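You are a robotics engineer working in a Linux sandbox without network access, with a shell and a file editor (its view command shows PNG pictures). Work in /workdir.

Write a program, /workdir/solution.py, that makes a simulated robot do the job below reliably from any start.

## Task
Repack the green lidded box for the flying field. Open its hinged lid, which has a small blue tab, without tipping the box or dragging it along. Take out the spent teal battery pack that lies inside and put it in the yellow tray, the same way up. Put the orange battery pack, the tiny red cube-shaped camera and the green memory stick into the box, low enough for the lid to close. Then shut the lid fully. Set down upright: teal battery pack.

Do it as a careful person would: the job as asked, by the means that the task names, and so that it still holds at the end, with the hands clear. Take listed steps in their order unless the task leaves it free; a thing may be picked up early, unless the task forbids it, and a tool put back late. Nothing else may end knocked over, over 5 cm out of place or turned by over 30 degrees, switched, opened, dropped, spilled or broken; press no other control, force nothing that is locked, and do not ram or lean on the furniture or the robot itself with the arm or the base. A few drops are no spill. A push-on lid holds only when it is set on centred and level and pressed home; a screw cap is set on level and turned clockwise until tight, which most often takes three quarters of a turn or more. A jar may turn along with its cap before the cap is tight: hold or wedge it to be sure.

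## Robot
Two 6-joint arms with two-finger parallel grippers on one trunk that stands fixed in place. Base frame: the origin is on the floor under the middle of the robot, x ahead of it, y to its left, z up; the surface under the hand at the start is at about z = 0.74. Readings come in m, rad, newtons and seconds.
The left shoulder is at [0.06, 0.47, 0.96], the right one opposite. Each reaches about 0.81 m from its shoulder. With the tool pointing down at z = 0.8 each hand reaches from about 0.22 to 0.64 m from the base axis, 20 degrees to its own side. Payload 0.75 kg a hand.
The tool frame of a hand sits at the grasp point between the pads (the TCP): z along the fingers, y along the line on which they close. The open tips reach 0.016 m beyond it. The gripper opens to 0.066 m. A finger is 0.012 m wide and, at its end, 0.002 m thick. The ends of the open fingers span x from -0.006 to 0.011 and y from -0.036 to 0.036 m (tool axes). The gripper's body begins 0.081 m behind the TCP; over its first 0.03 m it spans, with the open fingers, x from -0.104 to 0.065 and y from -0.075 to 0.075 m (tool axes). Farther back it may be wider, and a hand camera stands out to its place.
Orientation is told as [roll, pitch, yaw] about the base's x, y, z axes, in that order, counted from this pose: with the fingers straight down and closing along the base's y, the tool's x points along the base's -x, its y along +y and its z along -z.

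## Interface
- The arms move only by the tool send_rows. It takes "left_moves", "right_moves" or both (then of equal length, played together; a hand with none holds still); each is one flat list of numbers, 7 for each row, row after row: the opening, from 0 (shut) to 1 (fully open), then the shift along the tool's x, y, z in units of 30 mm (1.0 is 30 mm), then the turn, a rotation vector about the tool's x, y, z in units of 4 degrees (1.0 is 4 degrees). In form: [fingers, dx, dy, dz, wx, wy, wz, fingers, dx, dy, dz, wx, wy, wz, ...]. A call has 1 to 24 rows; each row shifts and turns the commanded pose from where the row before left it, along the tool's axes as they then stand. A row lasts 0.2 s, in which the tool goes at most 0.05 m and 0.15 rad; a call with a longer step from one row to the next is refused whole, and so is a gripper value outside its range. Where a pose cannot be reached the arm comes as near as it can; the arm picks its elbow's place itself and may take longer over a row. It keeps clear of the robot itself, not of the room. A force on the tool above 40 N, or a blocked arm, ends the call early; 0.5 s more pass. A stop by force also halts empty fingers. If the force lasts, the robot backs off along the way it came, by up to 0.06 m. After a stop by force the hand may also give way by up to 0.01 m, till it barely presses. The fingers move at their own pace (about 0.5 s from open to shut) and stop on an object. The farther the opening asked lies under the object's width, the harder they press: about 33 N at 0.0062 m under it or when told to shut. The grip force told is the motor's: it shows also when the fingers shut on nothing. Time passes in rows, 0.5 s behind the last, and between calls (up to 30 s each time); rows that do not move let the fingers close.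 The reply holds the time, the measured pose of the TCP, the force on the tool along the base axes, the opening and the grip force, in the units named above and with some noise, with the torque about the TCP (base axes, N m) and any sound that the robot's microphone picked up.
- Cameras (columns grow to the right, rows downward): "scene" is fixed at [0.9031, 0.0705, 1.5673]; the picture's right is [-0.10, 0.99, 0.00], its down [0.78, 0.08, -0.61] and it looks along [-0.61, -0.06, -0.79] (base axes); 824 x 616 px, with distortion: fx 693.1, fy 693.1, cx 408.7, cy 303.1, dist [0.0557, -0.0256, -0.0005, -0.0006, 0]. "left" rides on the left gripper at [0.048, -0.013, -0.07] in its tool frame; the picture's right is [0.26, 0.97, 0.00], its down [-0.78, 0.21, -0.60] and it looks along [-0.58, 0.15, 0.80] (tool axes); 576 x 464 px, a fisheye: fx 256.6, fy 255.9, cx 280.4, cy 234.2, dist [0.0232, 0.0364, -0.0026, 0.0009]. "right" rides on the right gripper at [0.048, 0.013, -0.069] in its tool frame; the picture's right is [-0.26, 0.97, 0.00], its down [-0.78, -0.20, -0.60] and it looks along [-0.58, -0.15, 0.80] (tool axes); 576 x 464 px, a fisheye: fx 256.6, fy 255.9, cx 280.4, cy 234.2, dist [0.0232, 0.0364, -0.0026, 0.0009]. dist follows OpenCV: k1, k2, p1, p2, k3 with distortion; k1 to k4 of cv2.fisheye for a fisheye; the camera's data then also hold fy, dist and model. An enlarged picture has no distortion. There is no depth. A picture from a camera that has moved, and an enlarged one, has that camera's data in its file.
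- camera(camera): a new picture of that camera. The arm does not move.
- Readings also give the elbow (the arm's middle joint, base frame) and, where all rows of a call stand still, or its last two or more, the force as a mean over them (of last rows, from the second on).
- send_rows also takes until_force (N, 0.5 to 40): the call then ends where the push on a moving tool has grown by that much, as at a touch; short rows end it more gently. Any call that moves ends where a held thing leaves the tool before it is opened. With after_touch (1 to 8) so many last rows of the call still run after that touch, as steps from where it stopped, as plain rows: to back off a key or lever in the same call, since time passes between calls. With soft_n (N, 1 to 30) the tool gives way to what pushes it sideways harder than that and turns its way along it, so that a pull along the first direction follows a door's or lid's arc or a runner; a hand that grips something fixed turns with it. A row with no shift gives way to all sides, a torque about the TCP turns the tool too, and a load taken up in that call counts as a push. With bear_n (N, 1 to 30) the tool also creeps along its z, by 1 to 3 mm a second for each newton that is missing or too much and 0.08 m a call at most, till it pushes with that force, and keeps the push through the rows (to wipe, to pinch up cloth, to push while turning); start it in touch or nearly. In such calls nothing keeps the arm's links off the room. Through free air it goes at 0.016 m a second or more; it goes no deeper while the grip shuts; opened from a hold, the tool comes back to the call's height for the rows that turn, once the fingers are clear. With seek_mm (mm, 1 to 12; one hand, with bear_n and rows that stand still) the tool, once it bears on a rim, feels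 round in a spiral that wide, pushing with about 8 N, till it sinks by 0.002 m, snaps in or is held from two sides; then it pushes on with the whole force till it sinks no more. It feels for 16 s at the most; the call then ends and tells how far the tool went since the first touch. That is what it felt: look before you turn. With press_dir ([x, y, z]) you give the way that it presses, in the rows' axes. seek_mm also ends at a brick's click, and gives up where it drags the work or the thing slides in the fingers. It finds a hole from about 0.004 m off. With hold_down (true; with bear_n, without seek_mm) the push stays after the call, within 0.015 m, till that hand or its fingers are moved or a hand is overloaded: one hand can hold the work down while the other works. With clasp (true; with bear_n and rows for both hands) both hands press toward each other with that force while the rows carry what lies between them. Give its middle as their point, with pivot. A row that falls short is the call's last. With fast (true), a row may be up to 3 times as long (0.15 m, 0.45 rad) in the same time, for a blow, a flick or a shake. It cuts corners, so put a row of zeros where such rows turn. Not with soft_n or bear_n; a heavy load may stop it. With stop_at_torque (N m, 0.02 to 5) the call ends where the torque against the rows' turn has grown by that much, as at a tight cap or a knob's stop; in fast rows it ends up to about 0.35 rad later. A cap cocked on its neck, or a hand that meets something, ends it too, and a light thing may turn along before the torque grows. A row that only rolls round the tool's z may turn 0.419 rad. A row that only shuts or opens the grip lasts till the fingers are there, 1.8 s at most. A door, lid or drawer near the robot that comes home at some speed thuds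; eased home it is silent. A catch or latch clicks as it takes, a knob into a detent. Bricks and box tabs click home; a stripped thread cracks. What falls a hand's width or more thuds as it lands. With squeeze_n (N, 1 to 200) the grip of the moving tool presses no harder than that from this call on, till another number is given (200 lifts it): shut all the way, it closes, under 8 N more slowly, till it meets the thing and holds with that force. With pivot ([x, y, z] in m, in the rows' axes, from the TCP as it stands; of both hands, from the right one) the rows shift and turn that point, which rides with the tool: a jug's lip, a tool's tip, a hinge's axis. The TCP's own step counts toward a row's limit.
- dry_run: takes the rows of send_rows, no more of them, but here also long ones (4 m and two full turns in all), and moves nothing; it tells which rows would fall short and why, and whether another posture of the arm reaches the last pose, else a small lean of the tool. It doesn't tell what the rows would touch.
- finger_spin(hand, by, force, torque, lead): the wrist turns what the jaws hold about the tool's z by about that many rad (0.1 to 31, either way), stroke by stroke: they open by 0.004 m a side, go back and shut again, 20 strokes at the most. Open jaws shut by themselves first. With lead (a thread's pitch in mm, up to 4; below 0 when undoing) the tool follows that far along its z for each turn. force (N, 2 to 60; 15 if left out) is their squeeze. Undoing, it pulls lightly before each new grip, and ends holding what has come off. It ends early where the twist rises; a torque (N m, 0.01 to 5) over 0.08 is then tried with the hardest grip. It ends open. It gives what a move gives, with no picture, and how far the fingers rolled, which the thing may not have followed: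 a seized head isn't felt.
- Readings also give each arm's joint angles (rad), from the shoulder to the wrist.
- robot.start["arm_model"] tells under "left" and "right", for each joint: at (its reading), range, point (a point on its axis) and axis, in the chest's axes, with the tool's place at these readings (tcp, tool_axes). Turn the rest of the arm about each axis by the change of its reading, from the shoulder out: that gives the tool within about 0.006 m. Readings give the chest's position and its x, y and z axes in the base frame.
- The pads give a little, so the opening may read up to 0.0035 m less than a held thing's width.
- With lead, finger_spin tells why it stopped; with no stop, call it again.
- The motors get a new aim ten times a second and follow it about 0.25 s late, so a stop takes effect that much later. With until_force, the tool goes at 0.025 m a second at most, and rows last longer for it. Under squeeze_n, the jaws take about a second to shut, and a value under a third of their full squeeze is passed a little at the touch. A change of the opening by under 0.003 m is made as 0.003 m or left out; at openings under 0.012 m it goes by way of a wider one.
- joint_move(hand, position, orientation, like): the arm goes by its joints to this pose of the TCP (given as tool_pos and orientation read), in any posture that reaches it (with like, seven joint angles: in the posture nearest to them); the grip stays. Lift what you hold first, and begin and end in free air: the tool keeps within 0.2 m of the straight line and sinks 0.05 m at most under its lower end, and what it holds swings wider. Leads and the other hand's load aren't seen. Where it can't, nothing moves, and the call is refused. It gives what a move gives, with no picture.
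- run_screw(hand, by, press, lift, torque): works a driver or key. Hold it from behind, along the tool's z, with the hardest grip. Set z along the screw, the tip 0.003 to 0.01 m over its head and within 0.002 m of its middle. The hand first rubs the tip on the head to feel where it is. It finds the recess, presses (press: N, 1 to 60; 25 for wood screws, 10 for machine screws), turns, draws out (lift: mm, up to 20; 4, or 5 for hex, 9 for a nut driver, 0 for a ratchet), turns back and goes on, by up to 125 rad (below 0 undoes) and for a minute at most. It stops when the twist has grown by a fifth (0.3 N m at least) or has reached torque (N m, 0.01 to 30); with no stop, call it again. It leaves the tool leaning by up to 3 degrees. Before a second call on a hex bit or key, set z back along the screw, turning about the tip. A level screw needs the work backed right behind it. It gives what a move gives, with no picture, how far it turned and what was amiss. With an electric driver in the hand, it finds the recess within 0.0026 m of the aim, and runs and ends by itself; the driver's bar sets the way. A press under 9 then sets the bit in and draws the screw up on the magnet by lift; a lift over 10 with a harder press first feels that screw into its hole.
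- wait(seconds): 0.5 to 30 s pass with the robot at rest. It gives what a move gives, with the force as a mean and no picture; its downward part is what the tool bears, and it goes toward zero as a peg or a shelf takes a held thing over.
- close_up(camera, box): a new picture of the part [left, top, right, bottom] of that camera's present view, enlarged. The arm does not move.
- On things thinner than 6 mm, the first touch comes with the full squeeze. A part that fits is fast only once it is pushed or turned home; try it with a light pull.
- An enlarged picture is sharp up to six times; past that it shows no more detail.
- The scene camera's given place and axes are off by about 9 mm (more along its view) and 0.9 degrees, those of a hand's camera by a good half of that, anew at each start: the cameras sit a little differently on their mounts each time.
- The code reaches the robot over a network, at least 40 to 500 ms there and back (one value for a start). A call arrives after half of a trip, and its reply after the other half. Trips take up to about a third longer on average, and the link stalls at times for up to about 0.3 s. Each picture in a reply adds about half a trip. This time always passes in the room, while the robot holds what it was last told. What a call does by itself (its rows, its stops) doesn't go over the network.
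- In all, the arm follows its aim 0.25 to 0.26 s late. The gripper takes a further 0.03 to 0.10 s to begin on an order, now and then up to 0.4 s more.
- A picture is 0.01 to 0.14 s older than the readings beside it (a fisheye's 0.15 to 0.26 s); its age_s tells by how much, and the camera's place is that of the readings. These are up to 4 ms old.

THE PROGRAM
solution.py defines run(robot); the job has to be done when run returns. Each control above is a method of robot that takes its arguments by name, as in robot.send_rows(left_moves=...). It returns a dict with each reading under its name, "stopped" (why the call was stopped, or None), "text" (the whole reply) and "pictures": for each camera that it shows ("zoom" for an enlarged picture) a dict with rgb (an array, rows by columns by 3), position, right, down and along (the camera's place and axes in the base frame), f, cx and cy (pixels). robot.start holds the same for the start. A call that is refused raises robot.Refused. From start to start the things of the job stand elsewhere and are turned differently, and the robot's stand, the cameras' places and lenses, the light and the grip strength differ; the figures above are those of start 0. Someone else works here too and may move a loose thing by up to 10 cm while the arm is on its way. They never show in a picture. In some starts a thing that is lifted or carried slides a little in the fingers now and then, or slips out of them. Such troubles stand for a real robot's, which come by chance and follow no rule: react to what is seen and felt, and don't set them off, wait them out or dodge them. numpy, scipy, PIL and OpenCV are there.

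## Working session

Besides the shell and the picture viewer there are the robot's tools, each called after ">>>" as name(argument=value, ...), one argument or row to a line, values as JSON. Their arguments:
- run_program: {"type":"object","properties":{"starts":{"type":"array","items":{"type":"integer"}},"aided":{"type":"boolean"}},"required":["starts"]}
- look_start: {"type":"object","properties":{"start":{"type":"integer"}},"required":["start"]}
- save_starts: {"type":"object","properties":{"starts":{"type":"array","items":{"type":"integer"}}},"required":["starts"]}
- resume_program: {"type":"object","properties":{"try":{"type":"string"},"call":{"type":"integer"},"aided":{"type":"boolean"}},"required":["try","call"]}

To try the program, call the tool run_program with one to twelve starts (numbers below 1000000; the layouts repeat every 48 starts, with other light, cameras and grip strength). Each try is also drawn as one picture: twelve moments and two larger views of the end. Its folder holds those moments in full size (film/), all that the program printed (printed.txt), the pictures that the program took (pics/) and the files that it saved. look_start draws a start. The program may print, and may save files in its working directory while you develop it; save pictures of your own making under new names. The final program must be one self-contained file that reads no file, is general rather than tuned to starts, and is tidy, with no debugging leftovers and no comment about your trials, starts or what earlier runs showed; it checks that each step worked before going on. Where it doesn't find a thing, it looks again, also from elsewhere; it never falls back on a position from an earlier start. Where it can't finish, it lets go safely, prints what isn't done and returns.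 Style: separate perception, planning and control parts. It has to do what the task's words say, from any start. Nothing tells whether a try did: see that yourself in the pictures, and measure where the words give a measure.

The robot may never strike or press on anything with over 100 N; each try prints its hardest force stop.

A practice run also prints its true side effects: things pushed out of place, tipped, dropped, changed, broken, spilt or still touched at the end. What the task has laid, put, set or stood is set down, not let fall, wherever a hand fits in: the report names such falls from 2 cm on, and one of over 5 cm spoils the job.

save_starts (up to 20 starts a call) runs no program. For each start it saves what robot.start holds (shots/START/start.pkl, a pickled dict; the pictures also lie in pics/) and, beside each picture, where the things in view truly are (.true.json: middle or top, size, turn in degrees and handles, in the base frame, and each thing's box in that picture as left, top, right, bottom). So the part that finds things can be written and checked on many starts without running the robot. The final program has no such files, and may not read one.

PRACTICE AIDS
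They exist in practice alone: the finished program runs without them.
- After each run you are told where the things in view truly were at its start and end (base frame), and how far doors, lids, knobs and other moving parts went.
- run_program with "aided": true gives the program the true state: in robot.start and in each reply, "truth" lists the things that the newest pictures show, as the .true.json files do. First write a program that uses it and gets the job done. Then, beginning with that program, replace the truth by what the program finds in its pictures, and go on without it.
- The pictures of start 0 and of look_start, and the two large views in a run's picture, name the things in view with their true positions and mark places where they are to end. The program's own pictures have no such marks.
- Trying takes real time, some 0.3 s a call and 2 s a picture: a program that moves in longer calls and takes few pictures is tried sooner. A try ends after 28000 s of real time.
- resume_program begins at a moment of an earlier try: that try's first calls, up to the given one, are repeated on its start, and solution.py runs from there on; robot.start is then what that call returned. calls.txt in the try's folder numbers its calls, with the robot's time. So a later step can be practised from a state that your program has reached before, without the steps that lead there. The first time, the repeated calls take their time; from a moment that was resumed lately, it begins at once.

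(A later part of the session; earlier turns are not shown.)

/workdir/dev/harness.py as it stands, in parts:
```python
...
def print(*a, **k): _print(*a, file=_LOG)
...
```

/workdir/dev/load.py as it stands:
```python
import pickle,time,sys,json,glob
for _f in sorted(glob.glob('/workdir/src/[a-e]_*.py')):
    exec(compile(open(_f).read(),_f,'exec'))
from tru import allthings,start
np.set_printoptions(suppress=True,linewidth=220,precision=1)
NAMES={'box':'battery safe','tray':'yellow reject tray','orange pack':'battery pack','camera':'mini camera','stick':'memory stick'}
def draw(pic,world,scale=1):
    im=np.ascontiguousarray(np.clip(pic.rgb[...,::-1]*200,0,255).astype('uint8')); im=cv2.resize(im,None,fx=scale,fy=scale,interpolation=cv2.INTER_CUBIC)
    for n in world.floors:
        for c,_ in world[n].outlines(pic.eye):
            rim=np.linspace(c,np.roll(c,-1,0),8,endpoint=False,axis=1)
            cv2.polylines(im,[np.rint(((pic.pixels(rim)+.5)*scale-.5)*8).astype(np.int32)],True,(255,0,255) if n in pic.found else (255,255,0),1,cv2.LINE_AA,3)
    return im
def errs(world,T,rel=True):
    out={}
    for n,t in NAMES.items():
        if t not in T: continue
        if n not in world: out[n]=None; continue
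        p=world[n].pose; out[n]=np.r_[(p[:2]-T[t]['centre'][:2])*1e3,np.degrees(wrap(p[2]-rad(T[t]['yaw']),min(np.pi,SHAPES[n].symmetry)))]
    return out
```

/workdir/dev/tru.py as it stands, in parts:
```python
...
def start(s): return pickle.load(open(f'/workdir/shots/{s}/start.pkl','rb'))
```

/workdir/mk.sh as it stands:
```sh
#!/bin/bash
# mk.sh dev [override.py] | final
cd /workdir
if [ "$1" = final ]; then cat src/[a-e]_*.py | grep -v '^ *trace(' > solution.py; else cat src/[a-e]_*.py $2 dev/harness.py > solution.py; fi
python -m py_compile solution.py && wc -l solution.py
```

>>> run_program(
  starts=[147,148,149,150,151,152,153,154,155,156,157,158],
)

```text
start 147: the program ran to its end; ended at 811 s after 336 calls; force stops 0; side effects: none; picture: runs/057_start147/film.png
truly, at the start (base frame, m): battery safe lid middle [0.38, -0.051, 0.813], turned to -0.0 degrees (shut 0.0, open 115.0); yellow reject tray middle [0.27, -0.253, 0.75], turned -78.0 degrees; battery pack middle [0.216, -0.082, 0.759], turned 99.0 degrees; battery safe middle [0.38, -0.05, 0.775], turned 0.0 degrees; mini camera middle [0.202, 0.103, 0.749], turned -180.0 degrees; memory stick middle [0.25, 0.067, 0.744], turned -15.0 degrees; capacitor middle [0.229, 0.282, 0.751], turned 45.0 degrees; paper cup middle [0.351, 0.345, 0.786], turned 133.0 degrees
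truly, at the end (base frame, m): battery safe lid middle [0.377, -0.047, 0.813], turned to -0.0 degrees (shut 0.0, open 115.0); battery pack middle [0.271, -0.252, 0.766], turned -78.0 degrees; yellow reject tray middle [0.27, -0.253, 0.75], turned -78.0 degrees; battery pack middle [0.435, -0.025, 0.763], turned 79.0 degrees; battery safe middle [0.377, -0.047, 0.775], turned 4.0 degrees; mini camera middle [0.342, -0.088, 0.753], turned 9.0 degrees; memory stick middle [0.324, -0.018, 0.748], turned -130.0 degrees; paper cup middle [0.351, 0.345, 0.786], turned 133.0 degrees; half-built quadcopter middle [0.513, 0.434, 0.758], turned 63.0 degrees; capacitor middle [0.229, 0.282, 0.751], turned 45.0 degrees
truly, parts that move: battery safe lid turns from 0 (shut) to 115 (open) degrees: -0 at the start, -0 to 105.6 on the way, -0 at the end
Setback: the orange pack does not lie as planned
Setback: the stick is not where it was
Setback: the stick is not where it was
Setback: the stick is not where it was
The box is repacked and shut.

start 148: the program ran to its end; ended at 596 s after 286 calls; force stops 0; side effects: none; picture: runs/057_start148/film.png
truly, at the start (base frame, m): battery safe lid middle [0.524, -0.001, 0.813], turned to -0.0 degrees (shut 0.0, open 115.0); yellow reject tray middle [0.311, -0.219, 0.75], turned 36.0 degrees; battery pack middle [0.306, -0.013, 0.759], turned -178.0 degrees; battery safe middle [0.524, 0.0, 0.775], turned 0.0 degrees; mini camera middle [0.386, 0.118, 0.749], turned 49.0 degrees; memory stick middle [0.312, 0.17, 0.744], turned 154.0 degrees; capacitor middle [0.279, 0.332, 0.751], turned 45.0 degrees; paper cup middle [0.401, 0.395, 0.786], turned 133.0 degrees
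truly, at the end (base frame, m): battery safe lid middle [0.519, 0.003, 0.813], turned to -0.0 degrees (shut 0.0, open 115.0); battery pack middle [0.316, -0.216, 0.766], turned -160.0 degrees; yellow reject tray middle [0.311, -0.219, 0.75], turned 36.0 degrees; battery pack middle [0.542, 0.018, 0.763], turned -147.0 degrees; battery safe middle [0.519, 0.004, 0.775], turned 2.0 degrees; mini camera middle [0.484, -0.056, 0.753], turned 83.0 degrees; memory stick middle [0.471, -0.011, 0.748], turned 151.0 degrees; paper cup middle [0.401, 0.395, 0.786], turned 133.0 degrees; capacitor middle [0.279, 0.332, 0.751], turned 45.0 degrees; half-built quadcopter middle [0.563, 0.484, 0.758], turned 63.0 degrees; power lead middle [0.339, 0.662, 0.744], turned -82.0 degrees
truly, parts that move: battery safe lid turns from 0 (shut) to 115 (open) degrees: -0 at the start, -0 to 106.6 on the way, -0 at the end
Setback: the right arm was stopped
The box is repacked and shut.

start 149: the program ran to its end; ended at 602 s after 310 calls; force stops 0; side effects: none; picture: runs/057_start149/film.png
truly, at the start (base frame, m): battery safe lid middle [0.51, -0.099, 0.813], turned to -0.0 degrees (shut 0.0, open 115.0); yellow reject tray middle [0.318, -0.273, 0.75], turned 129.0 degrees; battery pack middle [0.297, -0.104, 0.759], turned -23.0 degrees; battery safe middle [0.51, -0.098, 0.775], turned 0.0 degrees; mini camera middle [0.448, 0.1, 0.749], turned -25.0 degrees; memory stick middle [0.308, -0.037, 0.744], turned 39.0 degrees; capacitor middle [0.329, 0.282, 0.751], turned 45.0 degrees
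truly, at the end (base frame, m): battery safe lid middle [0.505, -0.095, 0.813], turned to -0.0 degrees (shut 0.0, open 115.0); battery pack middle [0.318, -0.271, 0.766], turned -66.0 degrees; yellow reject tray middle [0.319, -0.273, 0.75], turned 129.0 degrees; battery safe middle [0.505, -0.094, 0.775], turned 3.0 degrees; mini camera middle [0.486, -0.113, 0.753], turned -72.0 degrees; memory stick middle [0.453, -0.096, 0.748], turned 19.0 degrees; paper cup middle [0.451, 0.345, 0.786], turned 133.0 degrees; capacitor middle [0.387, 0.403, 0.751], turned 96.0 degrees; capacitor middle [0.329, 0.282, 0.751], turned 45.0 degrees; speed controller middle [0.494, 0.568, 0.743], turned 31.0 degrees; power lead middle [0.39, 0.612, 0.744], turned -82.0 degrees; half-built quadcopter middle [0.613, 0.434, 0.758], turned 63.0 degrees
truly, parts that move: battery safe lid turns from 0 (shut) to 115 (open) degrees: -0 at the start, -0 to 105.3 on the way, -0 at the end
The box is repacked and shut.

start 150: the program ran to its end; ended at 570 s after 262 calls; force stops 0; side effects: none; picture: runs/057_start150/film.png
truly, at the start (base frame, m): battery safe lid middle [0.495, -0.001, 0.813], turned to -0.0 degrees (shut 0.0, open 115.0); yellow reject tray middle [0.342, -0.204, 0.75], turned 154.0 degrees; battery pack middle [0.28, -0.07, 0.759], turned 92.0 degrees; battery safe middle [0.495, 0.0, 0.775], turned 0.0 degrees; mini camera middle [0.344, 0.134, 0.749], turned -88.0 degrees; memory stick middle [0.33, -0.014, 0.744], turned 92.0 degrees; capacitor middle [0.279, 0.332, 0.751], turned 45.0 degrees; paper cup middle [0.401, 0.395, 0.786], turned 133.0 degrees
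truly, at the end (base frame, m): battery safe lid middle [0.492, 0.007, 0.813], turned to -0.0 degrees (shut 0.0, open 115.0); battery pack middle [0.348, -0.202, 0.766], turned 150.0 degrees; yellow reject tray middle [0.342, -0.204, 0.75], turned 154.0 degrees; battery pack middle [0.536, 0.025, 0.763], turned 31.0 degrees; battery safe middle [0.492, 0.008, 0.775], turned 2.0 degrees; mini camera middle [0.444, -0.012, 0.753], turned -90.0 degrees; memory stick middle [0.432, 0.049, 0.748], turned 92.0 degrees; paper cup middle [0.401, 0.395, 0.786], turned 133.0 degrees; capacitor middle [0.337, 0.453, 0.751], turned 96.0 degrees; capacitor middle [0.279, 0.332, 0.751], turned 45.0 degrees; half-built quadcopter middle [0.563, 0.484, 0.758], turned 63.0 degrees; speed controller middle [0.444, 0.618, 0.743], turned 31.0 degrees; power lead middle [0.34, 0.662, 0.744], turned -82.0 degrees
truly, parts that move: battery safe lid turns from 0 (shut) to 115 (open) degrees: -0 at the start, -0 to 106 on the way, -0 at the end
The box is repacked and shut.

start 151: the program ran to its end; ended at 498 s after 261 calls; force stops 0; side effects: none; picture: runs/057_start151/film.png
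truly, at the start (base frame, m): battery safe lid middle [0.498, -0.001, 0.813], turned to -0.0 degrees (shut 0.0, open 115.0); yellow reject tray middle [0.423, -0.228, 0.75], turned -54.0 degrees; battery pack middle [0.281, -0.141, 0.759], turned -59.0 degrees; battery safe middle [0.498, 0.0, 0.775], turned 0.0 degrees; mini camera middle [0.337, 0.248, 0.749], turned 16.0 degrees; memory stick middle [0.298, 0.109, 0.744], turned -56.0 degrees; capacitor middle [0.279, 0.332, 0.751], turned 45.0 degrees; paper cup middle [0.401, 0.395, 0.786], turned 133.0 degrees
truly, at the end (base frame, m): battery safe lid middle [0.494, 0.008, 0.813], turned to -0.0 degrees (shut 0.0, open 115.0); battery pack middle [0.422, -0.227, 0.766], turned -55.0 degrees; yellow reject tray middle [0.424, -0.228, 0.75], turned -54.0 degrees; battery pack middle [0.515, 0.03, 0.763], turned -150.0 degrees; battery safe middle [0.494, 0.009, 0.775], turned 2.0 degrees; mini camera middle [0.446, -0.014, 0.753], turned -89.0 degrees; paper cup middle [0.401, 0.395, 0.786], turned 133.0 degrees; capacitor middle [0.279, 0.332, 0.751], turned 45.0 degrees; half-built quadcopter middle [0.563, 0.484, 0.758], turned 63.0 degrees; power lead middle [0.34, 0.662, 0.744], turned -82.0 degrees
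truly, parts that move: battery safe lid turns from 0 (shut) to 115 (open) degrees: -0 at the start, -0 to 105.9 on the way, -0 at the end
Setback: the stick is not where it was set down
The box is repacked and shut.

start 152: the program ran to its end; ended at 498 s after 258 calls; force stops 0; side effects: none; picture: runs/057_start152/film.png
truly, at the start (base frame, m): battery safe lid middle [0.543, -0.051, 0.813], turned to -0.0 degrees (shut 0.0, open 115.0); yellow reject tray middle [0.495, -0.272, 0.75], turned -108.0 degrees; battery pack middle [0.336, -0.097, 0.759], turned -51.0 degrees; battery safe middle [0.543, -0.05, 0.775], turned 0.0 degrees; mini camera middle [0.325, 0.044, 0.749], turned -21.0 degrees; memory stick middle [0.251, 0.02, 0.744], turned -55.0 degrees; capacitor middle [0.279, 0.282, 0.751], turned 45.0 degrees; paper cup middle [0.401, 0.345, 0.786], turned 133.0 degrees
truly, at the end (base frame, m): battery safe lid middle [0.541, -0.043, 0.813], turned to -0.0 degrees (shut 0.0, open 115.0); battery pack middle [0.496, -0.271, 0.766], turned 72.0 degrees; yellow reject tray middle [0.495, -0.272, 0.75], turned -108.0 degrees; battery pack middle [0.587, -0.041, 0.763], turned 19.0 degrees; battery safe middle [0.541, -0.043, 0.775], turned 4.0 degrees; mini camera middle [0.511, -0.015, 0.753], turned -27.0 degrees; memory stick middle [0.495, -0.063, 0.748], turned -176.0 degrees; paper cup middle [0.401, 0.345, 0.786], turned 133.0 degrees; capacitor middle [0.337, 0.403, 0.751], turned 96.0 degrees; capacitor middle [0.279, 0.282, 0.751], turned 45.0 degrees; half-built quadcopter middle [0.563, 0.434, 0.758], turned 63.0 degrees; speed controller middle [0.444, 0.568, 0.743], turned 31.0 degrees; power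 lead middle [0.339, 0.612, 0.744], turned -82.0 degrees
truly, parts that move: battery safe lid turns from 0 (shut) to 115 (open) degrees: -0 at the start, -0 to 105.3 on the way, -0 at the end
The box is repacked and shut.

start 153: the program ran to its end; ended at 526 s after 271 calls; force stops 0; side effects: none; picture: runs/057_start153/film.png
truly, at the start (base frame, m): battery safe lid middle [0.46, 0.08, 0.813], turned to -0.0 degrees (shut 0.0, open 115.0); yellow reject tray middle [0.32, -0.148, 0.75], turned 86.0 degrees; battery pack middle [0.303, 0.034, 0.759], turned 87.0 degrees; battery safe middle [0.46, 0.081, 0.775], turned 0.0 degrees; mini camera middle [0.306, 0.213, 0.749], turned -132.0 degrees; memory stick middle [0.263, 0.259, 0.744], turned -85.0 degrees; paper cup middle [0.401, 0.395, 0.786], turned 133.0 degrees; capacitor middle [0.279, 0.332, 0.751], turned 45.0 degrees; capacitor middle [0.337, 0.453, 0.751], turned 96.0 degrees; half-built quadcopter middle [0.563, 0.484, 0.758], turned 63.0 degrees; wire reel middle [0.668, 0.26, 0.753], turned -49.0 degrees
truly, at the end (base frame, m): battery safe lid middle [0.457, 0.087, 0.813], turned to -0.0 degrees (shut 0.0, open 115.0); battery pack middle [0.317, -0.148, 0.766], turned -64.0 degrees; yellow reject tray middle [0.32, -0.148, 0.75], turned 86.0 degrees; battery pack middle [0.515, 0.111, 0.763], turned 50.0 degrees; battery safe middle [0.457, 0.088, 0.775], turned 3.0 degrees; mini camera middle [0.452, 0.129, 0.753], turned -115.0 degrees; memory stick middle [0.375, 0.087, 0.748], turned -177.0 degrees; paper cup middle [0.401, 0.395, 0.786], turned 133.0 degrees; capacitor middle [0.279, 0.332, 0.751], turned 45.0 degrees; half-built quadcopter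 middle [0.563, 0.484, 0.758], turned 63.0 degrees; speed controller middle [0.444, 0.618, 0.743], turned 31.0 degrees; power lead middle [0.34, 0.662, 0.744], turned -82.0 degrees
truly, parts that move: battery safe lid turns from 0 (shut) to 115 (open) degrees: -0 at the start, -0 to 105 on the way, -0 at the end
The box is repacked and shut.

start 154: the program ran to its end; ended at 573 s after 292 calls; force stops 0; side effects: none; picture: runs/057_start154/film.png
truly, at the start (base frame, m): battery safe lid middle [0.562, -0.051, 0.813], turned to -0.0 degrees (shut 0.0, open 115.0); yellow reject tray middle [0.402, -0.248, 0.75], turned 88.0 degrees; battery pack middle [0.315, -0.07, 0.759], turned 20.0 degrees; battery safe middle [0.562, -0.05, 0.775], turned 0.0 degrees; mini camera middle [0.296, 0.207, 0.749], turned -93.0 degrees; memory stick middle [0.316, -0.125, 0.744], turned 172.0 degrees; capacitor middle [0.279, 0.282, 0.751], turned 45.0 degrees; paper cup middle [0.401, 0.345, 0.786], turned 133.0 degrees
truly, at the end (base frame, m): battery safe lid middle [0.559, -0.048, 0.813], turned to -0.0 degrees (shut 0.0, open 115.0); battery pack middle [0.403, -0.246, 0.766], turned -77.0 degrees; yellow reject tray middle [0.403, -0.248, 0.75], turned 89.0 degrees; battery pack middle [0.587, -0.029, 0.763], turned 33.0 degrees; battery safe middle [0.559, -0.047, 0.775], turned 3.0 degrees; mini camera middle [0.484, -0.071, 0.753], turned -91.0 degrees; memory stick middle [0.497, -0.01, 0.748], turned 78.0 degrees; paper cup middle [0.401, 0.345, 0.786], turned 133.0 degrees; capacitor middle [0.337, 0.403, 0.751], turned 96.0 degrees; capacitor middle [0.279, 0.282, 0.751], turned 45.0 degrees; half-built quadcopter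 middle [0.563, 0.434, 0.758], turned 63.0 degrees; power lead middle [0.339, 0.612, 0.744], turned -82.0 degrees
truly, parts that move: battery safe lid turns from 0 (shut) to 115 (open) degrees: -0 at the start, -0 to 106.1 on the way, -0 at the end
The box is repacked and shut.

start 155: the program ran to its end; ended at 475 s after 258 calls; force stops 0; side effects: none; picture: runs/057_start155/film.png
truly, at the start (base frame, m): battery safe lid middle [0.54, -0.051, 0.813], turned to -0.0 degrees (shut 0.0, open 115.0); yellow reject tray middle [0.433, -0.236, 0.75], turned 125.0 degrees; battery pack middle [0.272, -0.127, 0.759], turned -139.0 degrees; battery safe middle [0.54, -0.05, 0.775], turned 0.0 degrees; mini camera middle [0.298, 0.08, 0.749], turned -102.0 degrees; memory stick middle [0.326, 0.001, 0.744], turned 7.0 degrees; capacitor middle [0.279, 0.282, 0.751], turned 45.0 degrees; paper cup middle [0.401, 0.345, 0.786], turned 133.0 degrees
truly, at the end (base frame, m): battery safe lid middle [0.538, -0.045, 0.813], turned to -0.0 degrees (shut 0.0, open 115.0); battery pack middle [0.433, -0.233, 0.766], turned -64.0 degrees; yellow reject tray middle [0.434, -0.236, 0.75], turned 125.0 degrees; battery pack middle [0.583, -0.024, 0.763], turned 41.0 degrees; battery safe middle [0.538, -0.045, 0.775], turned 3.0 degrees; memory stick middle [0.488, -0.07, 0.748], turned 3.0 degrees; paper cup middle [0.401, 0.345, 0.786], turned 133.0 degrees; capacitor middle [0.279, 0.282, 0.751], turned 45.0 degrees; half-built quadcopter middle [0.563, 0.434, 0.758], turned 63.0 degrees; speed controller middle [0.444, 0.568, 0.743], turned 31.0 degrees; power lead middle [0.34, 0.612, 0.744], turned -82.0 degrees
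truly, parts that move: battery safe lid turns from 0 (shut) to 115 (open) degrees: -0 at the start, -0 to 105.1 on the way, -0 at the end
The box is repacked and shut.

start 156: the program ran to its end; ended at 565 s after 294 calls; force stops 1, the hardest at 40 N; side effects: none; picture: runs/057_start156/film.png
truly, at the start (base frame, m): battery safe lid middle [0.51, -0.02, 0.813], turned to -0.0 degrees (shut 0.0, open 115.0); yellow reject tray middle [0.31, -0.193, 0.75], turned 111.0 degrees; battery pack middle [0.299, -0.052, 0.759], turned 145.0 degrees; battery safe middle [0.51, -0.019, 0.775], turned 0.0 degrees; mini camera middle [0.416, 0.1, 0.749], turned 16.0 degrees; memory stick middle [0.328, 0.112, 0.744], turned -123.0 degrees; capacitor middle [0.329, 0.282, 0.751], turned 45.0 degrees
truly, at the end (base frame, m): battery safe lid middle [0.503, -0.011, 0.813], turned to -0.0 degrees (shut 0.0, open 115.0); battery pack middle [0.311, -0.191, 0.766], turned -69.0 degrees; yellow reject tray middle [0.312, -0.194, 0.75], turned 112.0 degrees; battery pack middle [0.547, 0.009, 0.763], turned -149.0 degrees; battery safe middle [0.503, -0.01, 0.775], turned 2.0 degrees; mini camera middle [0.471, 0.024, 0.753], turned -26.0 degrees; memory stick middle [0.471, -0.027, 0.748], turned -178.0 degrees; paper cup middle [0.451, 0.345, 0.786], turned 133.0 degrees; capacitor middle [0.387, 0.403, 0.751], turned 96.0 degrees; capacitor middle [0.329, 0.282, 0.751], turned 45.0 degrees; half-built quadcopter middle [0.613, 0.434, 0.758], turned 63.0 degrees
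truly, parts that move: battery safe lid turns from 0 (shut) to 115 (open) degrees: -0 at the start, -0 to 106 on the way, -0 at the end
The box is repacked and shut.

start 157: the program ran to its end; ended at 472 s after 258 calls; force stops 0; side effects: none; picture: runs/057_start157/film.png
truly, at the start (base frame, m): battery safe lid middle [0.51, -0.049, 0.813], turned to -0.0 degrees (shut 0.0, open 115.0); yellow reject tray middle [0.463, -0.291, 0.75], turned 93.0 degrees; battery pack middle [0.319, -0.105, 0.759], turned -105.0 degrees; battery safe middle [0.51, -0.048, 0.775], turned 0.0 degrees; mini camera middle [0.34, 0.08, 0.749], turned -8.0 degrees; memory stick middle [0.345, -0.017, 0.744], turned -24.0 degrees; capacitor middle [0.329, 0.232, 0.751], turned 45.0 degrees; paper cup middle [0.451, 0.295, 0.786], turned 133.0 degrees
truly, at the end (base frame, m): battery safe lid middle [0.503, -0.039, 0.813], turned to -0.0 degrees (shut 0.0, open 115.0); battery pack middle [0.461, -0.287, 0.766], turned -87.0 degrees; yellow reject tray middle [0.464, -0.291, 0.75], turned 93.0 degrees; battery pack middle [0.563, -0.02, 0.763], turned -151.0 degrees; battery safe middle [0.503, -0.038, 0.775], turned 2.0 degrees; mini camera middle [0.51, -0.077, 0.753], turned -95.0 degrees; memory stick middle [0.489, -0.018, 0.748], turned 46.0 degrees; paper cup middle [0.451, 0.295, 0.786], turned 133.0 degrees; capacitor middle [0.387, 0.353, 0.751], turned 96.0 degrees; capacitor middle [0.329, 0.232, 0.751], turned 45.0 degrees; power lead middle [0.389, 0.562, 0.744], turned -82.0 degrees; speed controller middle [0.494, 0.518, 0.743], turned 31.0 degrees; half-built quadcopter middle [0.613, 0.384, 0.758], turned 63.0 degrees
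truly, parts that move: battery safe lid turns from 0 (shut) to 115 (open) degrees: -0 at the start, -0 to 105.1 on the way, -0 at the end
The box is repacked and shut.

start 158: the program ran to its end; ended at 575 s after 281 calls; force stops 0; side effects: none; picture: runs/057_start158/film.png
truly, at the start (base frame, m): battery safe lid middle [0.46, -0.02, 0.813], turned to -0.0 degrees (shut 0.0, open 115.0); yellow reject tray middle [0.339, -0.214, 0.75], turned -156.0 degrees; battery pack middle [0.263, -0.045, 0.759], turned 159.0 degrees; battery safe middle [0.46, -0.019, 0.775], turned 0.0 degrees; mini camera middle [0.33, 0.101, 0.749], turned 11.0 degrees; memory stick middle [0.236, 0.062, 0.744], turned -106.0 degrees; capacitor middle [0.279, 0.282, 0.751], turned 45.0 degrees; paper cup middle [0.401, 0.345, 0.786], turned 133.0 degrees
truly, at the end (base frame, m): battery safe lid middle [0.456, -0.012, 0.813], turned to -0.0 degrees (shut 0.0, open 115.0); battery pack middle [0.34, -0.213, 0.766], turned -7.0 degrees; yellow reject tray middle [0.341, -0.213, 0.75], turned -156.0 degrees; battery pack middle [0.516, 0.009, 0.763], turned 76.0 degrees; battery safe middle [0.456, -0.011, 0.775], turned 2.0 degrees; mini camera middle [0.433, -0.05, 0.753], turned 78.0 degrees; paper cup middle [0.401, 0.345, 0.786], turned 133.0 degrees; capacitor middle [0.279, 0.282, 0.751], turned 45.0 degrees; half-built quadcopter middle [0.563, 0.434, 0.758], turned 63.0 degrees; power lead middle [0.339, 0.612, 0.744], turned -82.0 degrees
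truly, parts that move: battery safe lid turns from 0 (shut) to 115 (open) degrees: -0 at the start, -0 to 106 on the way, -0 at the end
The box is repacked and shut.
```

```bash
cd /workdir && cmp solution.py /tmp/final_057.py && cat dev/vf.py && python dev/vf.py 057
```

```text
# contents check of final-build runs: vf.py RUN [starts]  -> v/a.png: last hand picture into the open box + film frame 10
import sys,glob,re,json,cv2,numpy as np
tiles=[]
for d in sorted(glob.glob(f'/workdir/runs/{sys.argv[1]}_start*'),key=lambda f:int(f.split('start')[1])):
    s=d.split('start')[1]
    if sys.argv[2:] and s not in sys.argv[2:]: continue
    P=sorted(glob.glob(d+'/pics/*.png'))
    sc=[p for p in P if 'scene' in p]
    # the overview before the lid is shut: last scene picture that directly follows a hand picture and is followed by a scene picture
    idx=[i for i in range(1,len(P)-1) if 'scene' in P[i] and 'scene' not in P[i-1] and 'scene' in P[i+1]]
    i=idx[-1] if idx else len(P)-3
    hand=cv2.imread(P[i-1])[20:380,108:468]; 
    scene=cv2.imread(P[i]); hsv=cv2.cvtColor(cv2.GaussianBlur(scene,(0,0),2),cv2.COLOR_BGR2HSV); m=(hsv[...,0]>45)&(hsv[...,0]<85)&(hsv[...,1]>90)&(hsv[...,2]>35)
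    y,x=np.median(np.argwhere(m),0).astype(int); x=np.clip(x-25,130,824-130); y=np.clip(y,130,616-130)
    scene=cv2.resize(scene[y-130:y+130,x-130:x+130],(300,300),interpolation=cv2.INTER_CUBIC); hand=cv2.resize(hand,(300,300),interpolation=cv2.INTER_AREA)
    t=(255*(np.hstack([hand,scene])/255)**0.6).astype('uint8'); cv2.putText(t,s,(4,20),0,.7,(0,255,255),2); tiles.append(t)
while len(tiles)%3: tiles.append(0*tiles[0])
cv2.imwrite('/workdir/v/a.png',np.vstack([np.hstack(tiles[i:i+3]) for i in range(0,len(tiles),3)]))
```

View /workdir/v/a.png

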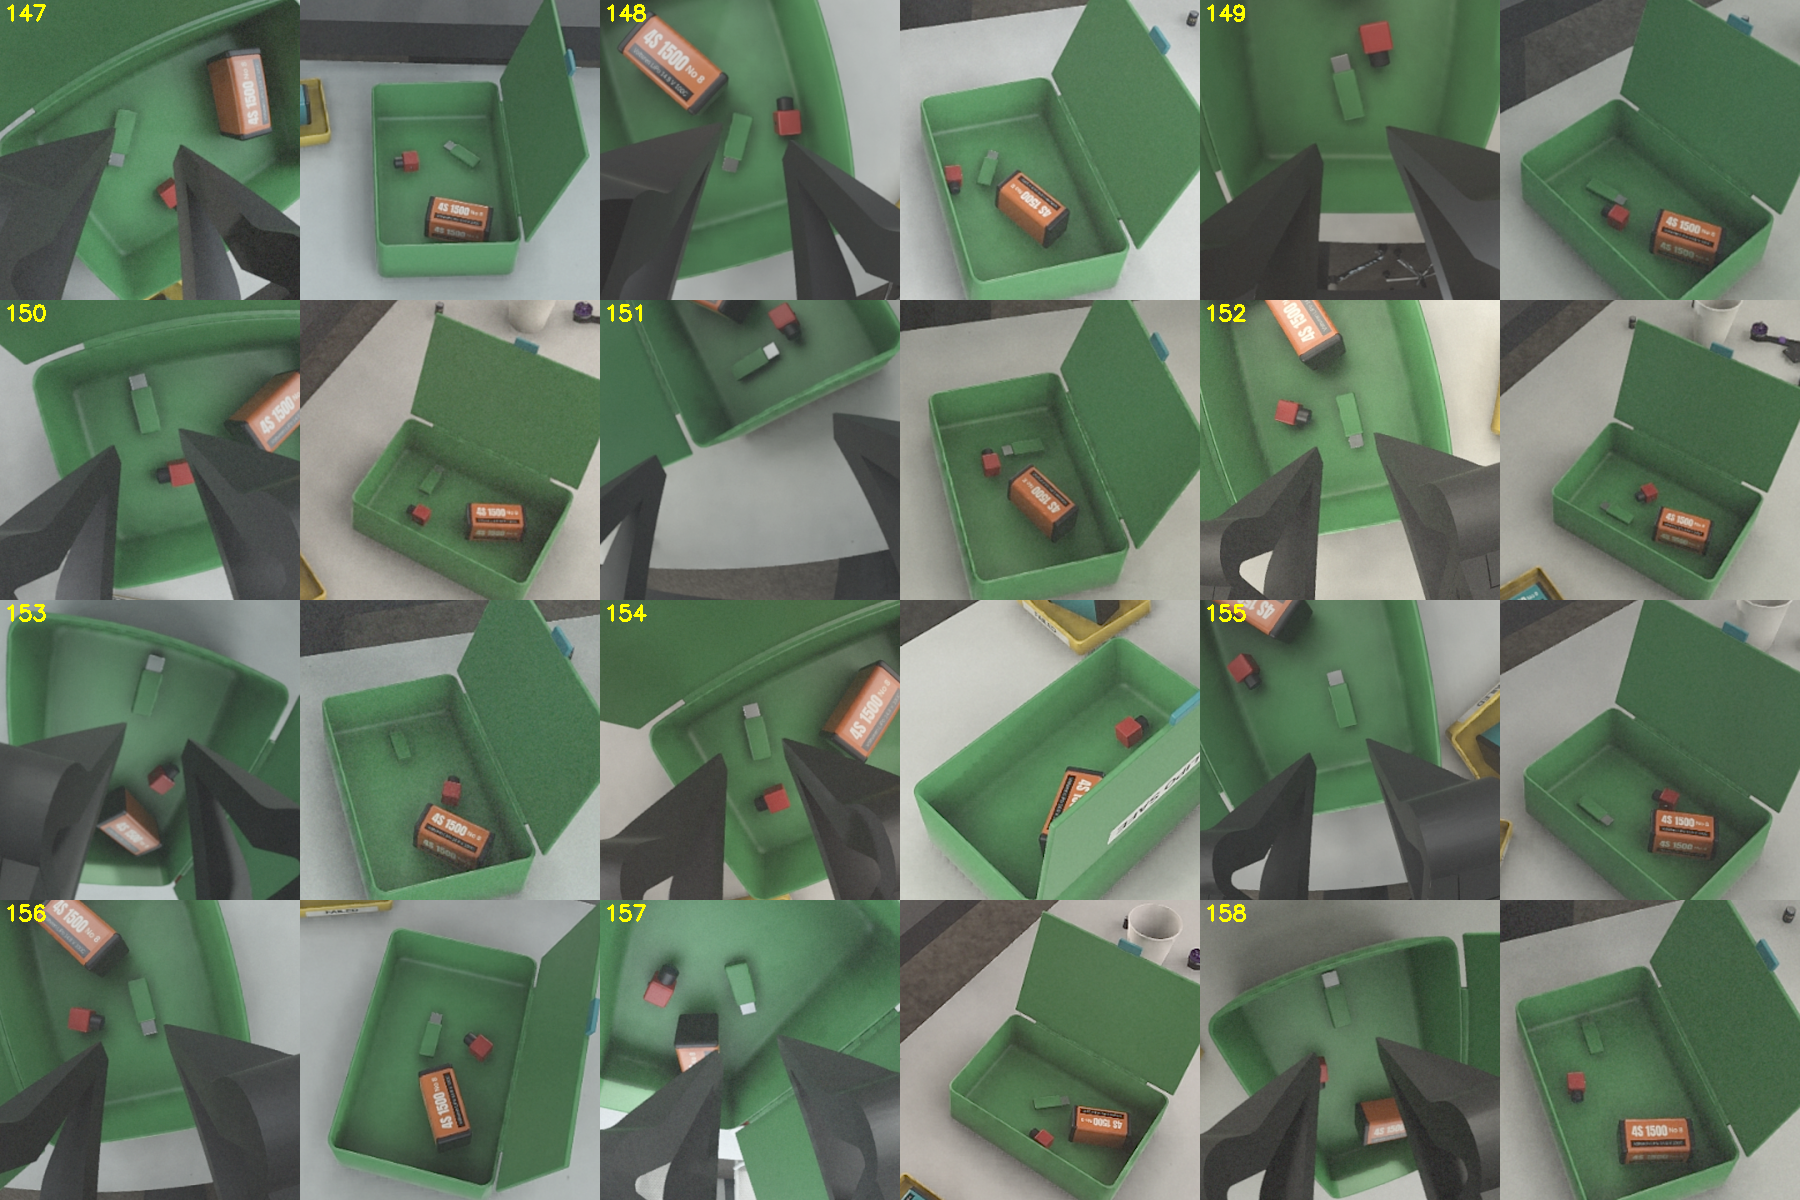

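```bash
cd /workdir && python - <<'E'
for s in (148,156):
    L=[l.split() for l in open(f'runs/057_start{s}/calls.txt')]
    out=[];t0=0
    for n,t,_,k in L:
        out.append(('\n%s:C'%n) if k=='camera' else '%.1f'%(float(t)-t0) if k=='send_rows' else k); t0=float(t)
    txt=' '.join(out).split('\n'); print(s); print('\n'.join(x for x in txt if x[0].isdigit() and ':' in x and int(x.split(':')[0])>70))
E
```

```text
148
71:C 5.9 2.8 5.4 5.5 2.0 
77:C 5.8 1.8 5.5 1.6 0.9 0.8 0.8 5.5 5.4 2.8 2.8 
89:C 6.4 5.4 2.2 0.8 
94:C 1.3 2.4 0.8 
98:C 3.5 1.4 4.1 5.7 3.8 0.8 
105:C 1.4 0.8 0.8 2.8 0.8 0.8 0.9 0.8 0.8 0.8 0.8 0.8 0.8 0.9 0.8 0.9 1.4 2.6 0.8 
125:C 17.2 0.8 
128:C 1.5 1.6 0.8 
132:C 2.4 1.4 2.9 5.4 3.0 
138:C 15.4 3.0 0.9 
142:C 1.4 1.6 0.8 0.8 0.8 0.8 
149:C 2.3 1.4 2.7 5.6 3.4 0.8 
156:C 1.3 0.8 0.8 0.8 5.0 0.8 0.9 0.8 0.8 0.8 0.8 0.8 0.8 0.8 0.9 0.8 0.8 0.8 0.9 1.4 3.9 0.8 
179:C 16.9 3.1 5.8 2.0 0.9 
185:C 1.3 2.0 0.9 0.7 0.9 
191:C 2.9 1.4 3.2 5.8 5.4 5.6 5.4 4.8 0.8 
201:C 1.3 0.8 5.4 1.4 0.8 0.8 0.9 0.8 0.8 0.8 0.8 2.1 3.8 0.8 
216:C 17.4 2.8 0.8 
220:C 1.4 2.0 0.8 0.9 0.8 0.8 
227:C 2.7 1.5 3.0 5.7 5.4 3.2 0.8 
235:C 2.3 0.8 0.8 0.8 5.4 1.4 0.8 0.8 0.9 0.8 0.8 0.8 1.4 3.8 0.8 
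251:C 6.1 4.4 
254:C 6.0 0.8 0.8 0.9 5.4 5.4 2.0 2.0 
263:C 6.0 4.5 0.9 0.9 5.4 5.4 2.0 1.2 1.3 1.2 1.2 1.2 1.0 2.1 5.5 3.4 5.5 0.8 0.8 
283:C 5.8 0.8 
286:C
156
78:C 5.9 1.8 5.4 2.6 0.9 5.4 5.4 1.8 2.4 
88:C 6.5 5.1 0.8 
92:C 1.4 2.4 0.8 0.8 0.8 
98:C 3.5 1.4 3.8 5.7 2.2 0.8 
105:C 1.2 0.8 2.9 0.8 0.9 0.7 0.8 0.9 0.7 0.9 0.7 0.8 0.9 1.0 2.0 2.6 0.8 
123:C 8.9 1.8 0.8 
127:C 1.4 1.6 0.8 0.8 0.8 0.8 
134:C 2.4 1.4 2.5 5.7 3.6 0.8 
141:C 1.3 0.8 5.0 0.8 0.9 0.8 0.8 0.8 0.8 0.8 0.8 0.8 0.8 0.8 0.8 1.4 3.8 0.8 
160:C 8.2 2.6 5.5 2.4 0.8 
166:C 1.3 2.7 0.8 0.8 
171:C 3.7 0.9 4.2 5.6 4.3 0.9 
178:C 1.2 0.8 0.8 0.9 3.4 0.8 0.8 0.8 0.8 0.8 0.8 0.8 0.8 1.5 3.6 0.8 
195:C 8.5 4.4 5.4 1.8 0.8 
201:C 1.4 2.1 0.8 0.9 0.8 
207:C 3.2 1.4 4.2 5.7 2.4 0.8 
214:C 1.4 0.8 0.8 5.6 1.0 0.8 0.8 0.8 0.8 0.8 0.8 0.8 0.8 1.2 4.0 0.8 
231:C 8.6 5.4 1.2 0.7 
236:C 1.4 2.0 0.7 0.8 0.8 
242:C 2.9 1.4 3.0 5.8 4.0 0.8 
249:C 1.4 0.8 0.7 5.5 1.6 0.8 0.8 0.8 0.8 0.8 1.4 3.8 0.8 
263:C 5.7 3.1 
266:C 5.6 0.8 5.5 5.4 3.1 2.0 
273:C 6.0 3.6 0.8 0.8 0.8 5.4 5.4 2.6 1.2 1.2 1.2 1.2 1.0 1.8 5.5 3.6 5.3 0.7 
292:C 5.9 
294:C
```

```bash
cd /workdir && cat > solution.py <<'E'
def run(robot):
    print("\n".join(l for l in robot.start["text"].split("\n") if "stop" in l or "width" in l or "heard" in l))
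E
```

```text
(no output)
```

>>> resume_program(
  try="057_start148",
  call=135,
)

```text
start 148: the program ran to its end; ended at 263 s after 0 calls; force stops 0; side effects: none; picture: runs/058_start148/film.png
truly, at the start (base frame, m): battery safe lid middle [0.524, -0.001, 0.813], turned to -0.0 degrees (shut 0.0, open 115.0); yellow reject tray middle [0.311, -0.219, 0.75], turned 36.0 degrees; battery pack middle [0.306, -0.013, 0.759], turned -178.0 degrees; battery safe middle [0.524, 0.0, 0.775], turned 0.0 degrees; mini camera middle [0.386, 0.118, 0.749], turned 49.0 degrees; memory stick middle [0.312, 0.17, 0.744], turned 154.0 degrees; capacitor middle [0.279, 0.332, 0.751], turned 45.0 degrees; paper cup middle [0.401, 0.395, 0.786], turned 133.0 degrees
truly, at the end (base frame, m): battery safe lid middle [0.515, 0.11, 0.888], turned to 106.5 degrees (shut 0.0, open 115.0); battery pack middle [0.316, -0.216, 0.766], turned -160.0 degrees; yellow reject tray middle [0.311, -0.219, 0.75], turned 36.0 degrees; battery pack middle [0.305, -0.013, 0.759], turned -177.0 degrees; battery safe middle [0.519, 0.003, 0.775], turned 2.0 degrees; mini camera middle [0.386, 0.118, 0.749], turned 49.0 degrees; memory stick middle [0.312, 0.17, 0.744], turned 154.0 degrees; paper cup middle [0.401, 0.395, 0.786], turned 133.0 degrees; capacitor middle [0.337, 0.453, 0.751], turned 96.0 degrees; capacitor middle [0.279, 0.332, 0.751], turned 45.0 degrees; half-built quadcopter middle [0.563, 0.484, 0.758], turned 63.0 degrees; speed controller middle [0.444, 0.618, 0.743], turned 31.0 degrees; power lead middle [0.339, 0.662, 0.744], turned -82.0 degrees
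truly, parts that move: battery safe lid turns from 0 (shut) to 115 (open) degrees: -0 at the start, -0 to 106.5 on the way, 106.5 at the end
left_width: 0.0
right_width: 0.0256
stopped in row 9 (right hand): the held thing left the tool; the commanded pose is now the measured one
```

>>> resume_program(
  try="057_start156",
  call=173,
)

```text
start 156: the program ran to its end; ended at 318 s after 0 calls; force stops 1, the hardest at 40 N; side effects: none; picture: runs/059_start156/film.png
truly, at the start (base frame, m): battery safe lid middle [0.51, -0.02, 0.813], turned to -0.0 degrees (shut 0.0, open 115.0); yellow reject tray middle [0.31, -0.193, 0.75], turned 111.0 degrees; battery pack middle [0.299, -0.052, 0.759], turned 145.0 degrees; battery safe middle [0.51, -0.019, 0.775], turned 0.0 degrees; mini camera middle [0.416, 0.1, 0.749], turned 16.0 degrees; memory stick middle [0.328, 0.112, 0.744], turned -123.0 degrees; capacitor middle [0.329, 0.282, 0.751], turned 45.0 degrees
truly, at the end (base frame, m): battery safe lid middle [0.5, 0.092, 0.889], turned to 106.0 degrees (shut 0.0, open 115.0); battery pack middle [0.311, -0.191, 0.766], turned -69.0 degrees; yellow reject tray middle [0.312, -0.194, 0.75], turned 112.0 degrees; battery pack middle [0.548, 0.005, 0.763], turned -148.0 degrees; battery safe middle [0.505, -0.014, 0.775], turned 3.0 degrees; mini camera middle [0.415, 0.099, 0.749], turned 17.0 degrees; memory stick middle [0.328, 0.112, 0.744], turned -123.0 degrees; capacitor middle [0.329, 0.282, 0.751], turned 45.0 degrees; paper cup middle [0.451, 0.345, 0.786], turned 133.0 degrees; capacitor middle [0.387, 0.403, 0.751], turned 96.0 degrees; wire reel middle [0.718, 0.159, 0.753], turned -49.0 degrees; half-built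 quadcopter middle [0.613, 0.434, 0.758], turned 63.0 degrees
truly, parts that move: battery safe lid turns from 0 (shut) to 115 (open) degrees: -0 at the start, -0 to 106 on the way, 106 at the end
left_width: 0.0248
right_width: 0.0465
stops so far: 1, the hardest at 40 N
stopped in row 1 (left hand): the force on the tool passed its limit at 40 N (the readings are from after the stop); the commanded pose is now the measured one
```

```bash
cd /workdir && cp /tmp/final_057.py solution.py && python - <<'E'
import glob,cv2,numpy as np
P=sorted(glob.glob('runs/057_start147/pics/*.png'))
print([p.split('/')[-1][:-4] for p in P][-26:])
T=[]
for p in P[-22:-7]:
    im=cv2.resize(cv2.imread(p),(320,250),interpolation=cv2.INTER_AREA); im=(255*(im/255)**0.65).astype('uint8'); cv2.putText(im,p.split('/')[-1][:-4],(4,16),0,.5,(0,255,255),1); T.append(im)
cv2.imwrite('v/a.png',np.vstack([np.hstack(T[i:i+5]) for i in range(0,15,5)]))
E
```

```text
['204_right', '210_right', '215_right', '224_right', '242_right', '249_left', '253_left', '263_left', '279_left', '285_left', '288_scene', '291_left', '295_left', '299_scene', '302_left', '306_left', '310_scene', '313_left', '317_left', '322_left', '333_left', '347_left', '351_scene', '357_scene', '377_right', '380_scene']
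```

View /workdir/v/a.png

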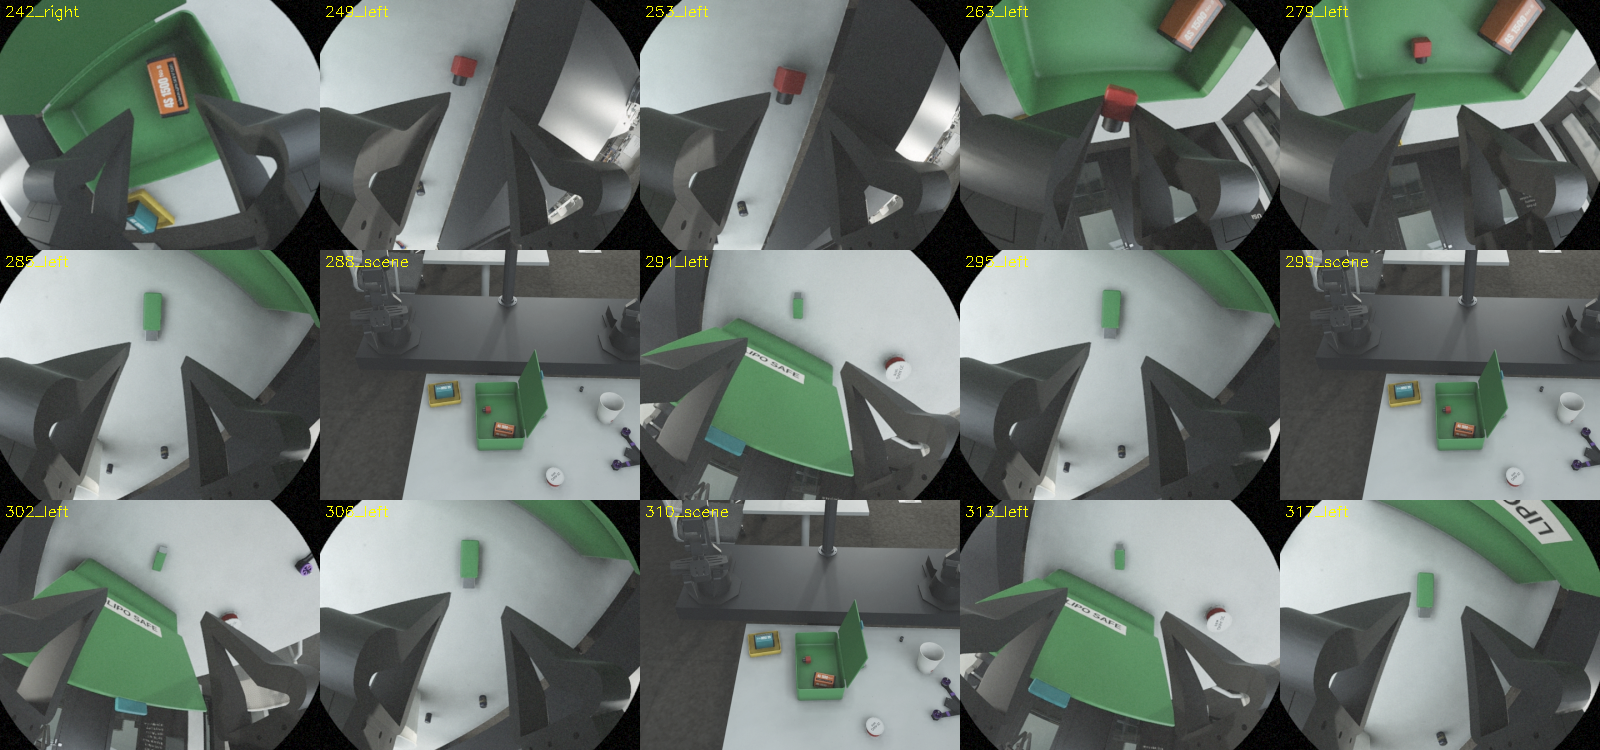

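```bash
cd /workdir && ./mk.sh dev && cat dev/rp.py dev/fd.py | head -70
```

```text
2396 solution.py
# replay perception: rp.py RUN [calls to draw...]   (env Q=1: only large errors)
from load import *
import os,types
NM={'box':'battery safe','tray':'yellow reject tray','orange pack':'orange','teal pack':'teal','camera':'mini camera','stick':'memory stick'}
def replay(run,show=(),quiet=False,hook=None):
    st,ev=pickle.load(open(glob.glob(f'/workdir/runs/{run}'+('' if run.endswith('/') else '*/')+'events.pkl')[0],'rb'))
    M={k:ArmModel(st,k) for k in('left','right')}; w=World(list(M.values())); ims=[]
    def c(x):
        if isinstance(x,str) and x in M: return M[x]
        if isinstance(x,dict) and 'held' in x: return types.SimpleNamespace(name=x['held'],model=M[x['side']],corners=x['corners'],origin=x['origin'],axes=x['axes'])
        return x
    for name,a,k,T,call in ev:
        a=[c(x) for x in a]; k={n:c(x) for n,x in k.items()}
        if hook: hook(w,name,a,k,call)
        if name=='disturb' and k: a,k=[k['lid']],{}
        if name=='seam_height': name='below_seam'
        out=getattr(w,name)(*a,**k)
        if name!='observe': continue
        s=''; bad=False
        b=w['box'].pose[:2]-T['battery safe']['centre'][:2] if 'box' in w and 'battery safe' in T else np.zeros(2)
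        for n in out.found:
            if n=='seam': s+=' seam'; continue
            p=w[n].pose; t=T.get(NM[n])
            if t is None: s+=' %s?'%n[:3]; continue
            cc=np.array(t['centre'][:2]); y=rad(t['yaw'])
            if n=='camera': y-=np.pi/2; cc=cc-0.0055*np.array([np.cos(y),np.sin(y)])
            e=(p[:2]-cc-(b if n!='box' else 0))*1e3; ey=np.degrees(wrap(p[2]-y,2*np.pi if n in('box','camera') else np.pi))
            s+=' %s(%.0f,%.0f,%.0f)'%(n[:3],*e,ey); bad|=np.hypot(*e)>(15 if n=='box' else 10) or abs(ey)>5
            if n=='box':
                L=T.get('battery safe lid',{}).get('now',-1); s+='lid%.1f/%.1f'%(np.degrees(p[3]),L); bad|=abs(np.degrees(p[3])-L)>(1 if L<5 else 4)
        if bad and call>0 or not quiet or call in show: print(run,call,a[1].side if len(a)>1 and a[1] else 'scene',s)
        if call in show:
            im=draw(out,w); im[~out.usable]=im[~out.usable]//2+np.uint8([60,0,0]); ims.append(cv2.resize(im,(int(im.shape[1]*464/im.shape[0]),464),interpolation=cv2.INTER_AREA))
        if show and call>=max(show): break
    if ims:
        rows=[np.hstack(ims[i:i+3]) for i in range(0,len(ims),3)]; W=max(r.shape[1] for r in rows)
        cv2.imwrite('/workdir/v/a.png',np.vstack([np.pad(r,((0,0),(0,W-r.shape[1]),(0,0))) for r in rows]))
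    return w
if __name__=='__main__':
    replay(sys.argv[1],[int(a) for a in sys.argv[2:]],quiet=bool(os.environ.get('Q')) or len(sys.argv)>2)
from rp import *
import io,contextlib
ims=[]
for arg in sys.argv[1:]:
    run,call,name=arg.split(':'); call=int(call)
    oj=View.judge; ot=World.take_in; cur=[0]
    def judge(s,fit,patch,free):
        oj(s,fit,patch,free)
        if cur[0]==call and fit.placed.shape is SHAPES[name]: print('   fit',fit.placed.pose[:2]*1e3,np.degrees(fit.placed.pose[2]).round(),'score %.2f agree %.2f filled %.2f whole %.2f strain %.1f'%(fit.score,fit.agreement,fit.filled,fit.whole,fit.strain),'sd',np.sqrt(np.diag(fit.spread)[6:9])*1e3)
    def take(s,n,fit,view,anew=False):
        r=ot(s,n,fit,view,anew)
        if cur[0]==call and n==name: print('   take',fit.placed.pose[:2]*1e3,anew,r)
        return r
    View.judge=judge; World.take_in=take
    def hook(w,n,a,k,c):
        cur[0]=c
        if c==call and name in w: print('   known',w[name].pose[:2]*1e3,np.degrees(w[name].pose[2]).round())
    replay(run+'/',[call],quiet=True,hook=hook); View.judge=oj; World.take_in=ot
    ims.append(cv2.imread('/workdir/v/a.png'))
cv2.imwrite('/workdir/v/a.png',np.hstack(ims))
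```

>>> run_program(
  starts=[147],
  aided=true,
)

```text
start 147: the program ran to its end; ended at 827 s after 350 calls; force stops 0; side effects: none; picture: runs/060_start147/film.png
truly, at the start (base frame, m): battery safe lid middle [0.38, -0.051, 0.813], turned to -0.0 degrees (shut 0.0, open 115.0); yellow reject tray middle [0.27, -0.253, 0.75], turned -78.0 degrees; battery pack middle [0.216, -0.082, 0.759], turned 99.0 degrees; battery safe middle [0.38, -0.05, 0.775], turned 0.0 degrees; mini camera middle [0.202, 0.103, 0.749], turned -180.0 degrees; memory stick middle [0.25, 0.067, 0.744], turned -15.0 degrees; capacitor middle [0.229, 0.282, 0.751], turned 45.0 degrees; paper cup middle [0.351, 0.345, 0.786], turned 133.0 degrees
truly, at the end (base frame, m): battery safe lid middle [0.378, -0.05, 0.813], turned to -0.0 degrees (shut 0.0, open 115.0); battery pack middle [0.27, -0.25, 0.766], turned -79.0 degrees; yellow reject tray middle [0.271, -0.253, 0.75], turned -78.0 degrees; battery pack middle [0.436, -0.024, 0.763], turned 80.0 degrees; battery safe middle [0.378, -0.049, 0.775], turned 6.0 degrees; mini camera middle [0.337, -0.094, 0.753], turned -5.0 degrees; memory stick middle [0.327, -0.037, 0.748], turned -145.0 degrees; paper cup middle [0.351, 0.345, 0.786], turned 133.0 degrees; half-built quadcopter middle [0.513, 0.434, 0.758], turned 63.0 degrees; capacitor middle [0.229, 0.282, 0.751], turned 45.0 degrees
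truly, parts that move: battery safe lid turns from 0 (shut) to 115 (open) degrees: -0 at the start, -0 to 106.2 on the way, -0 at the end
```

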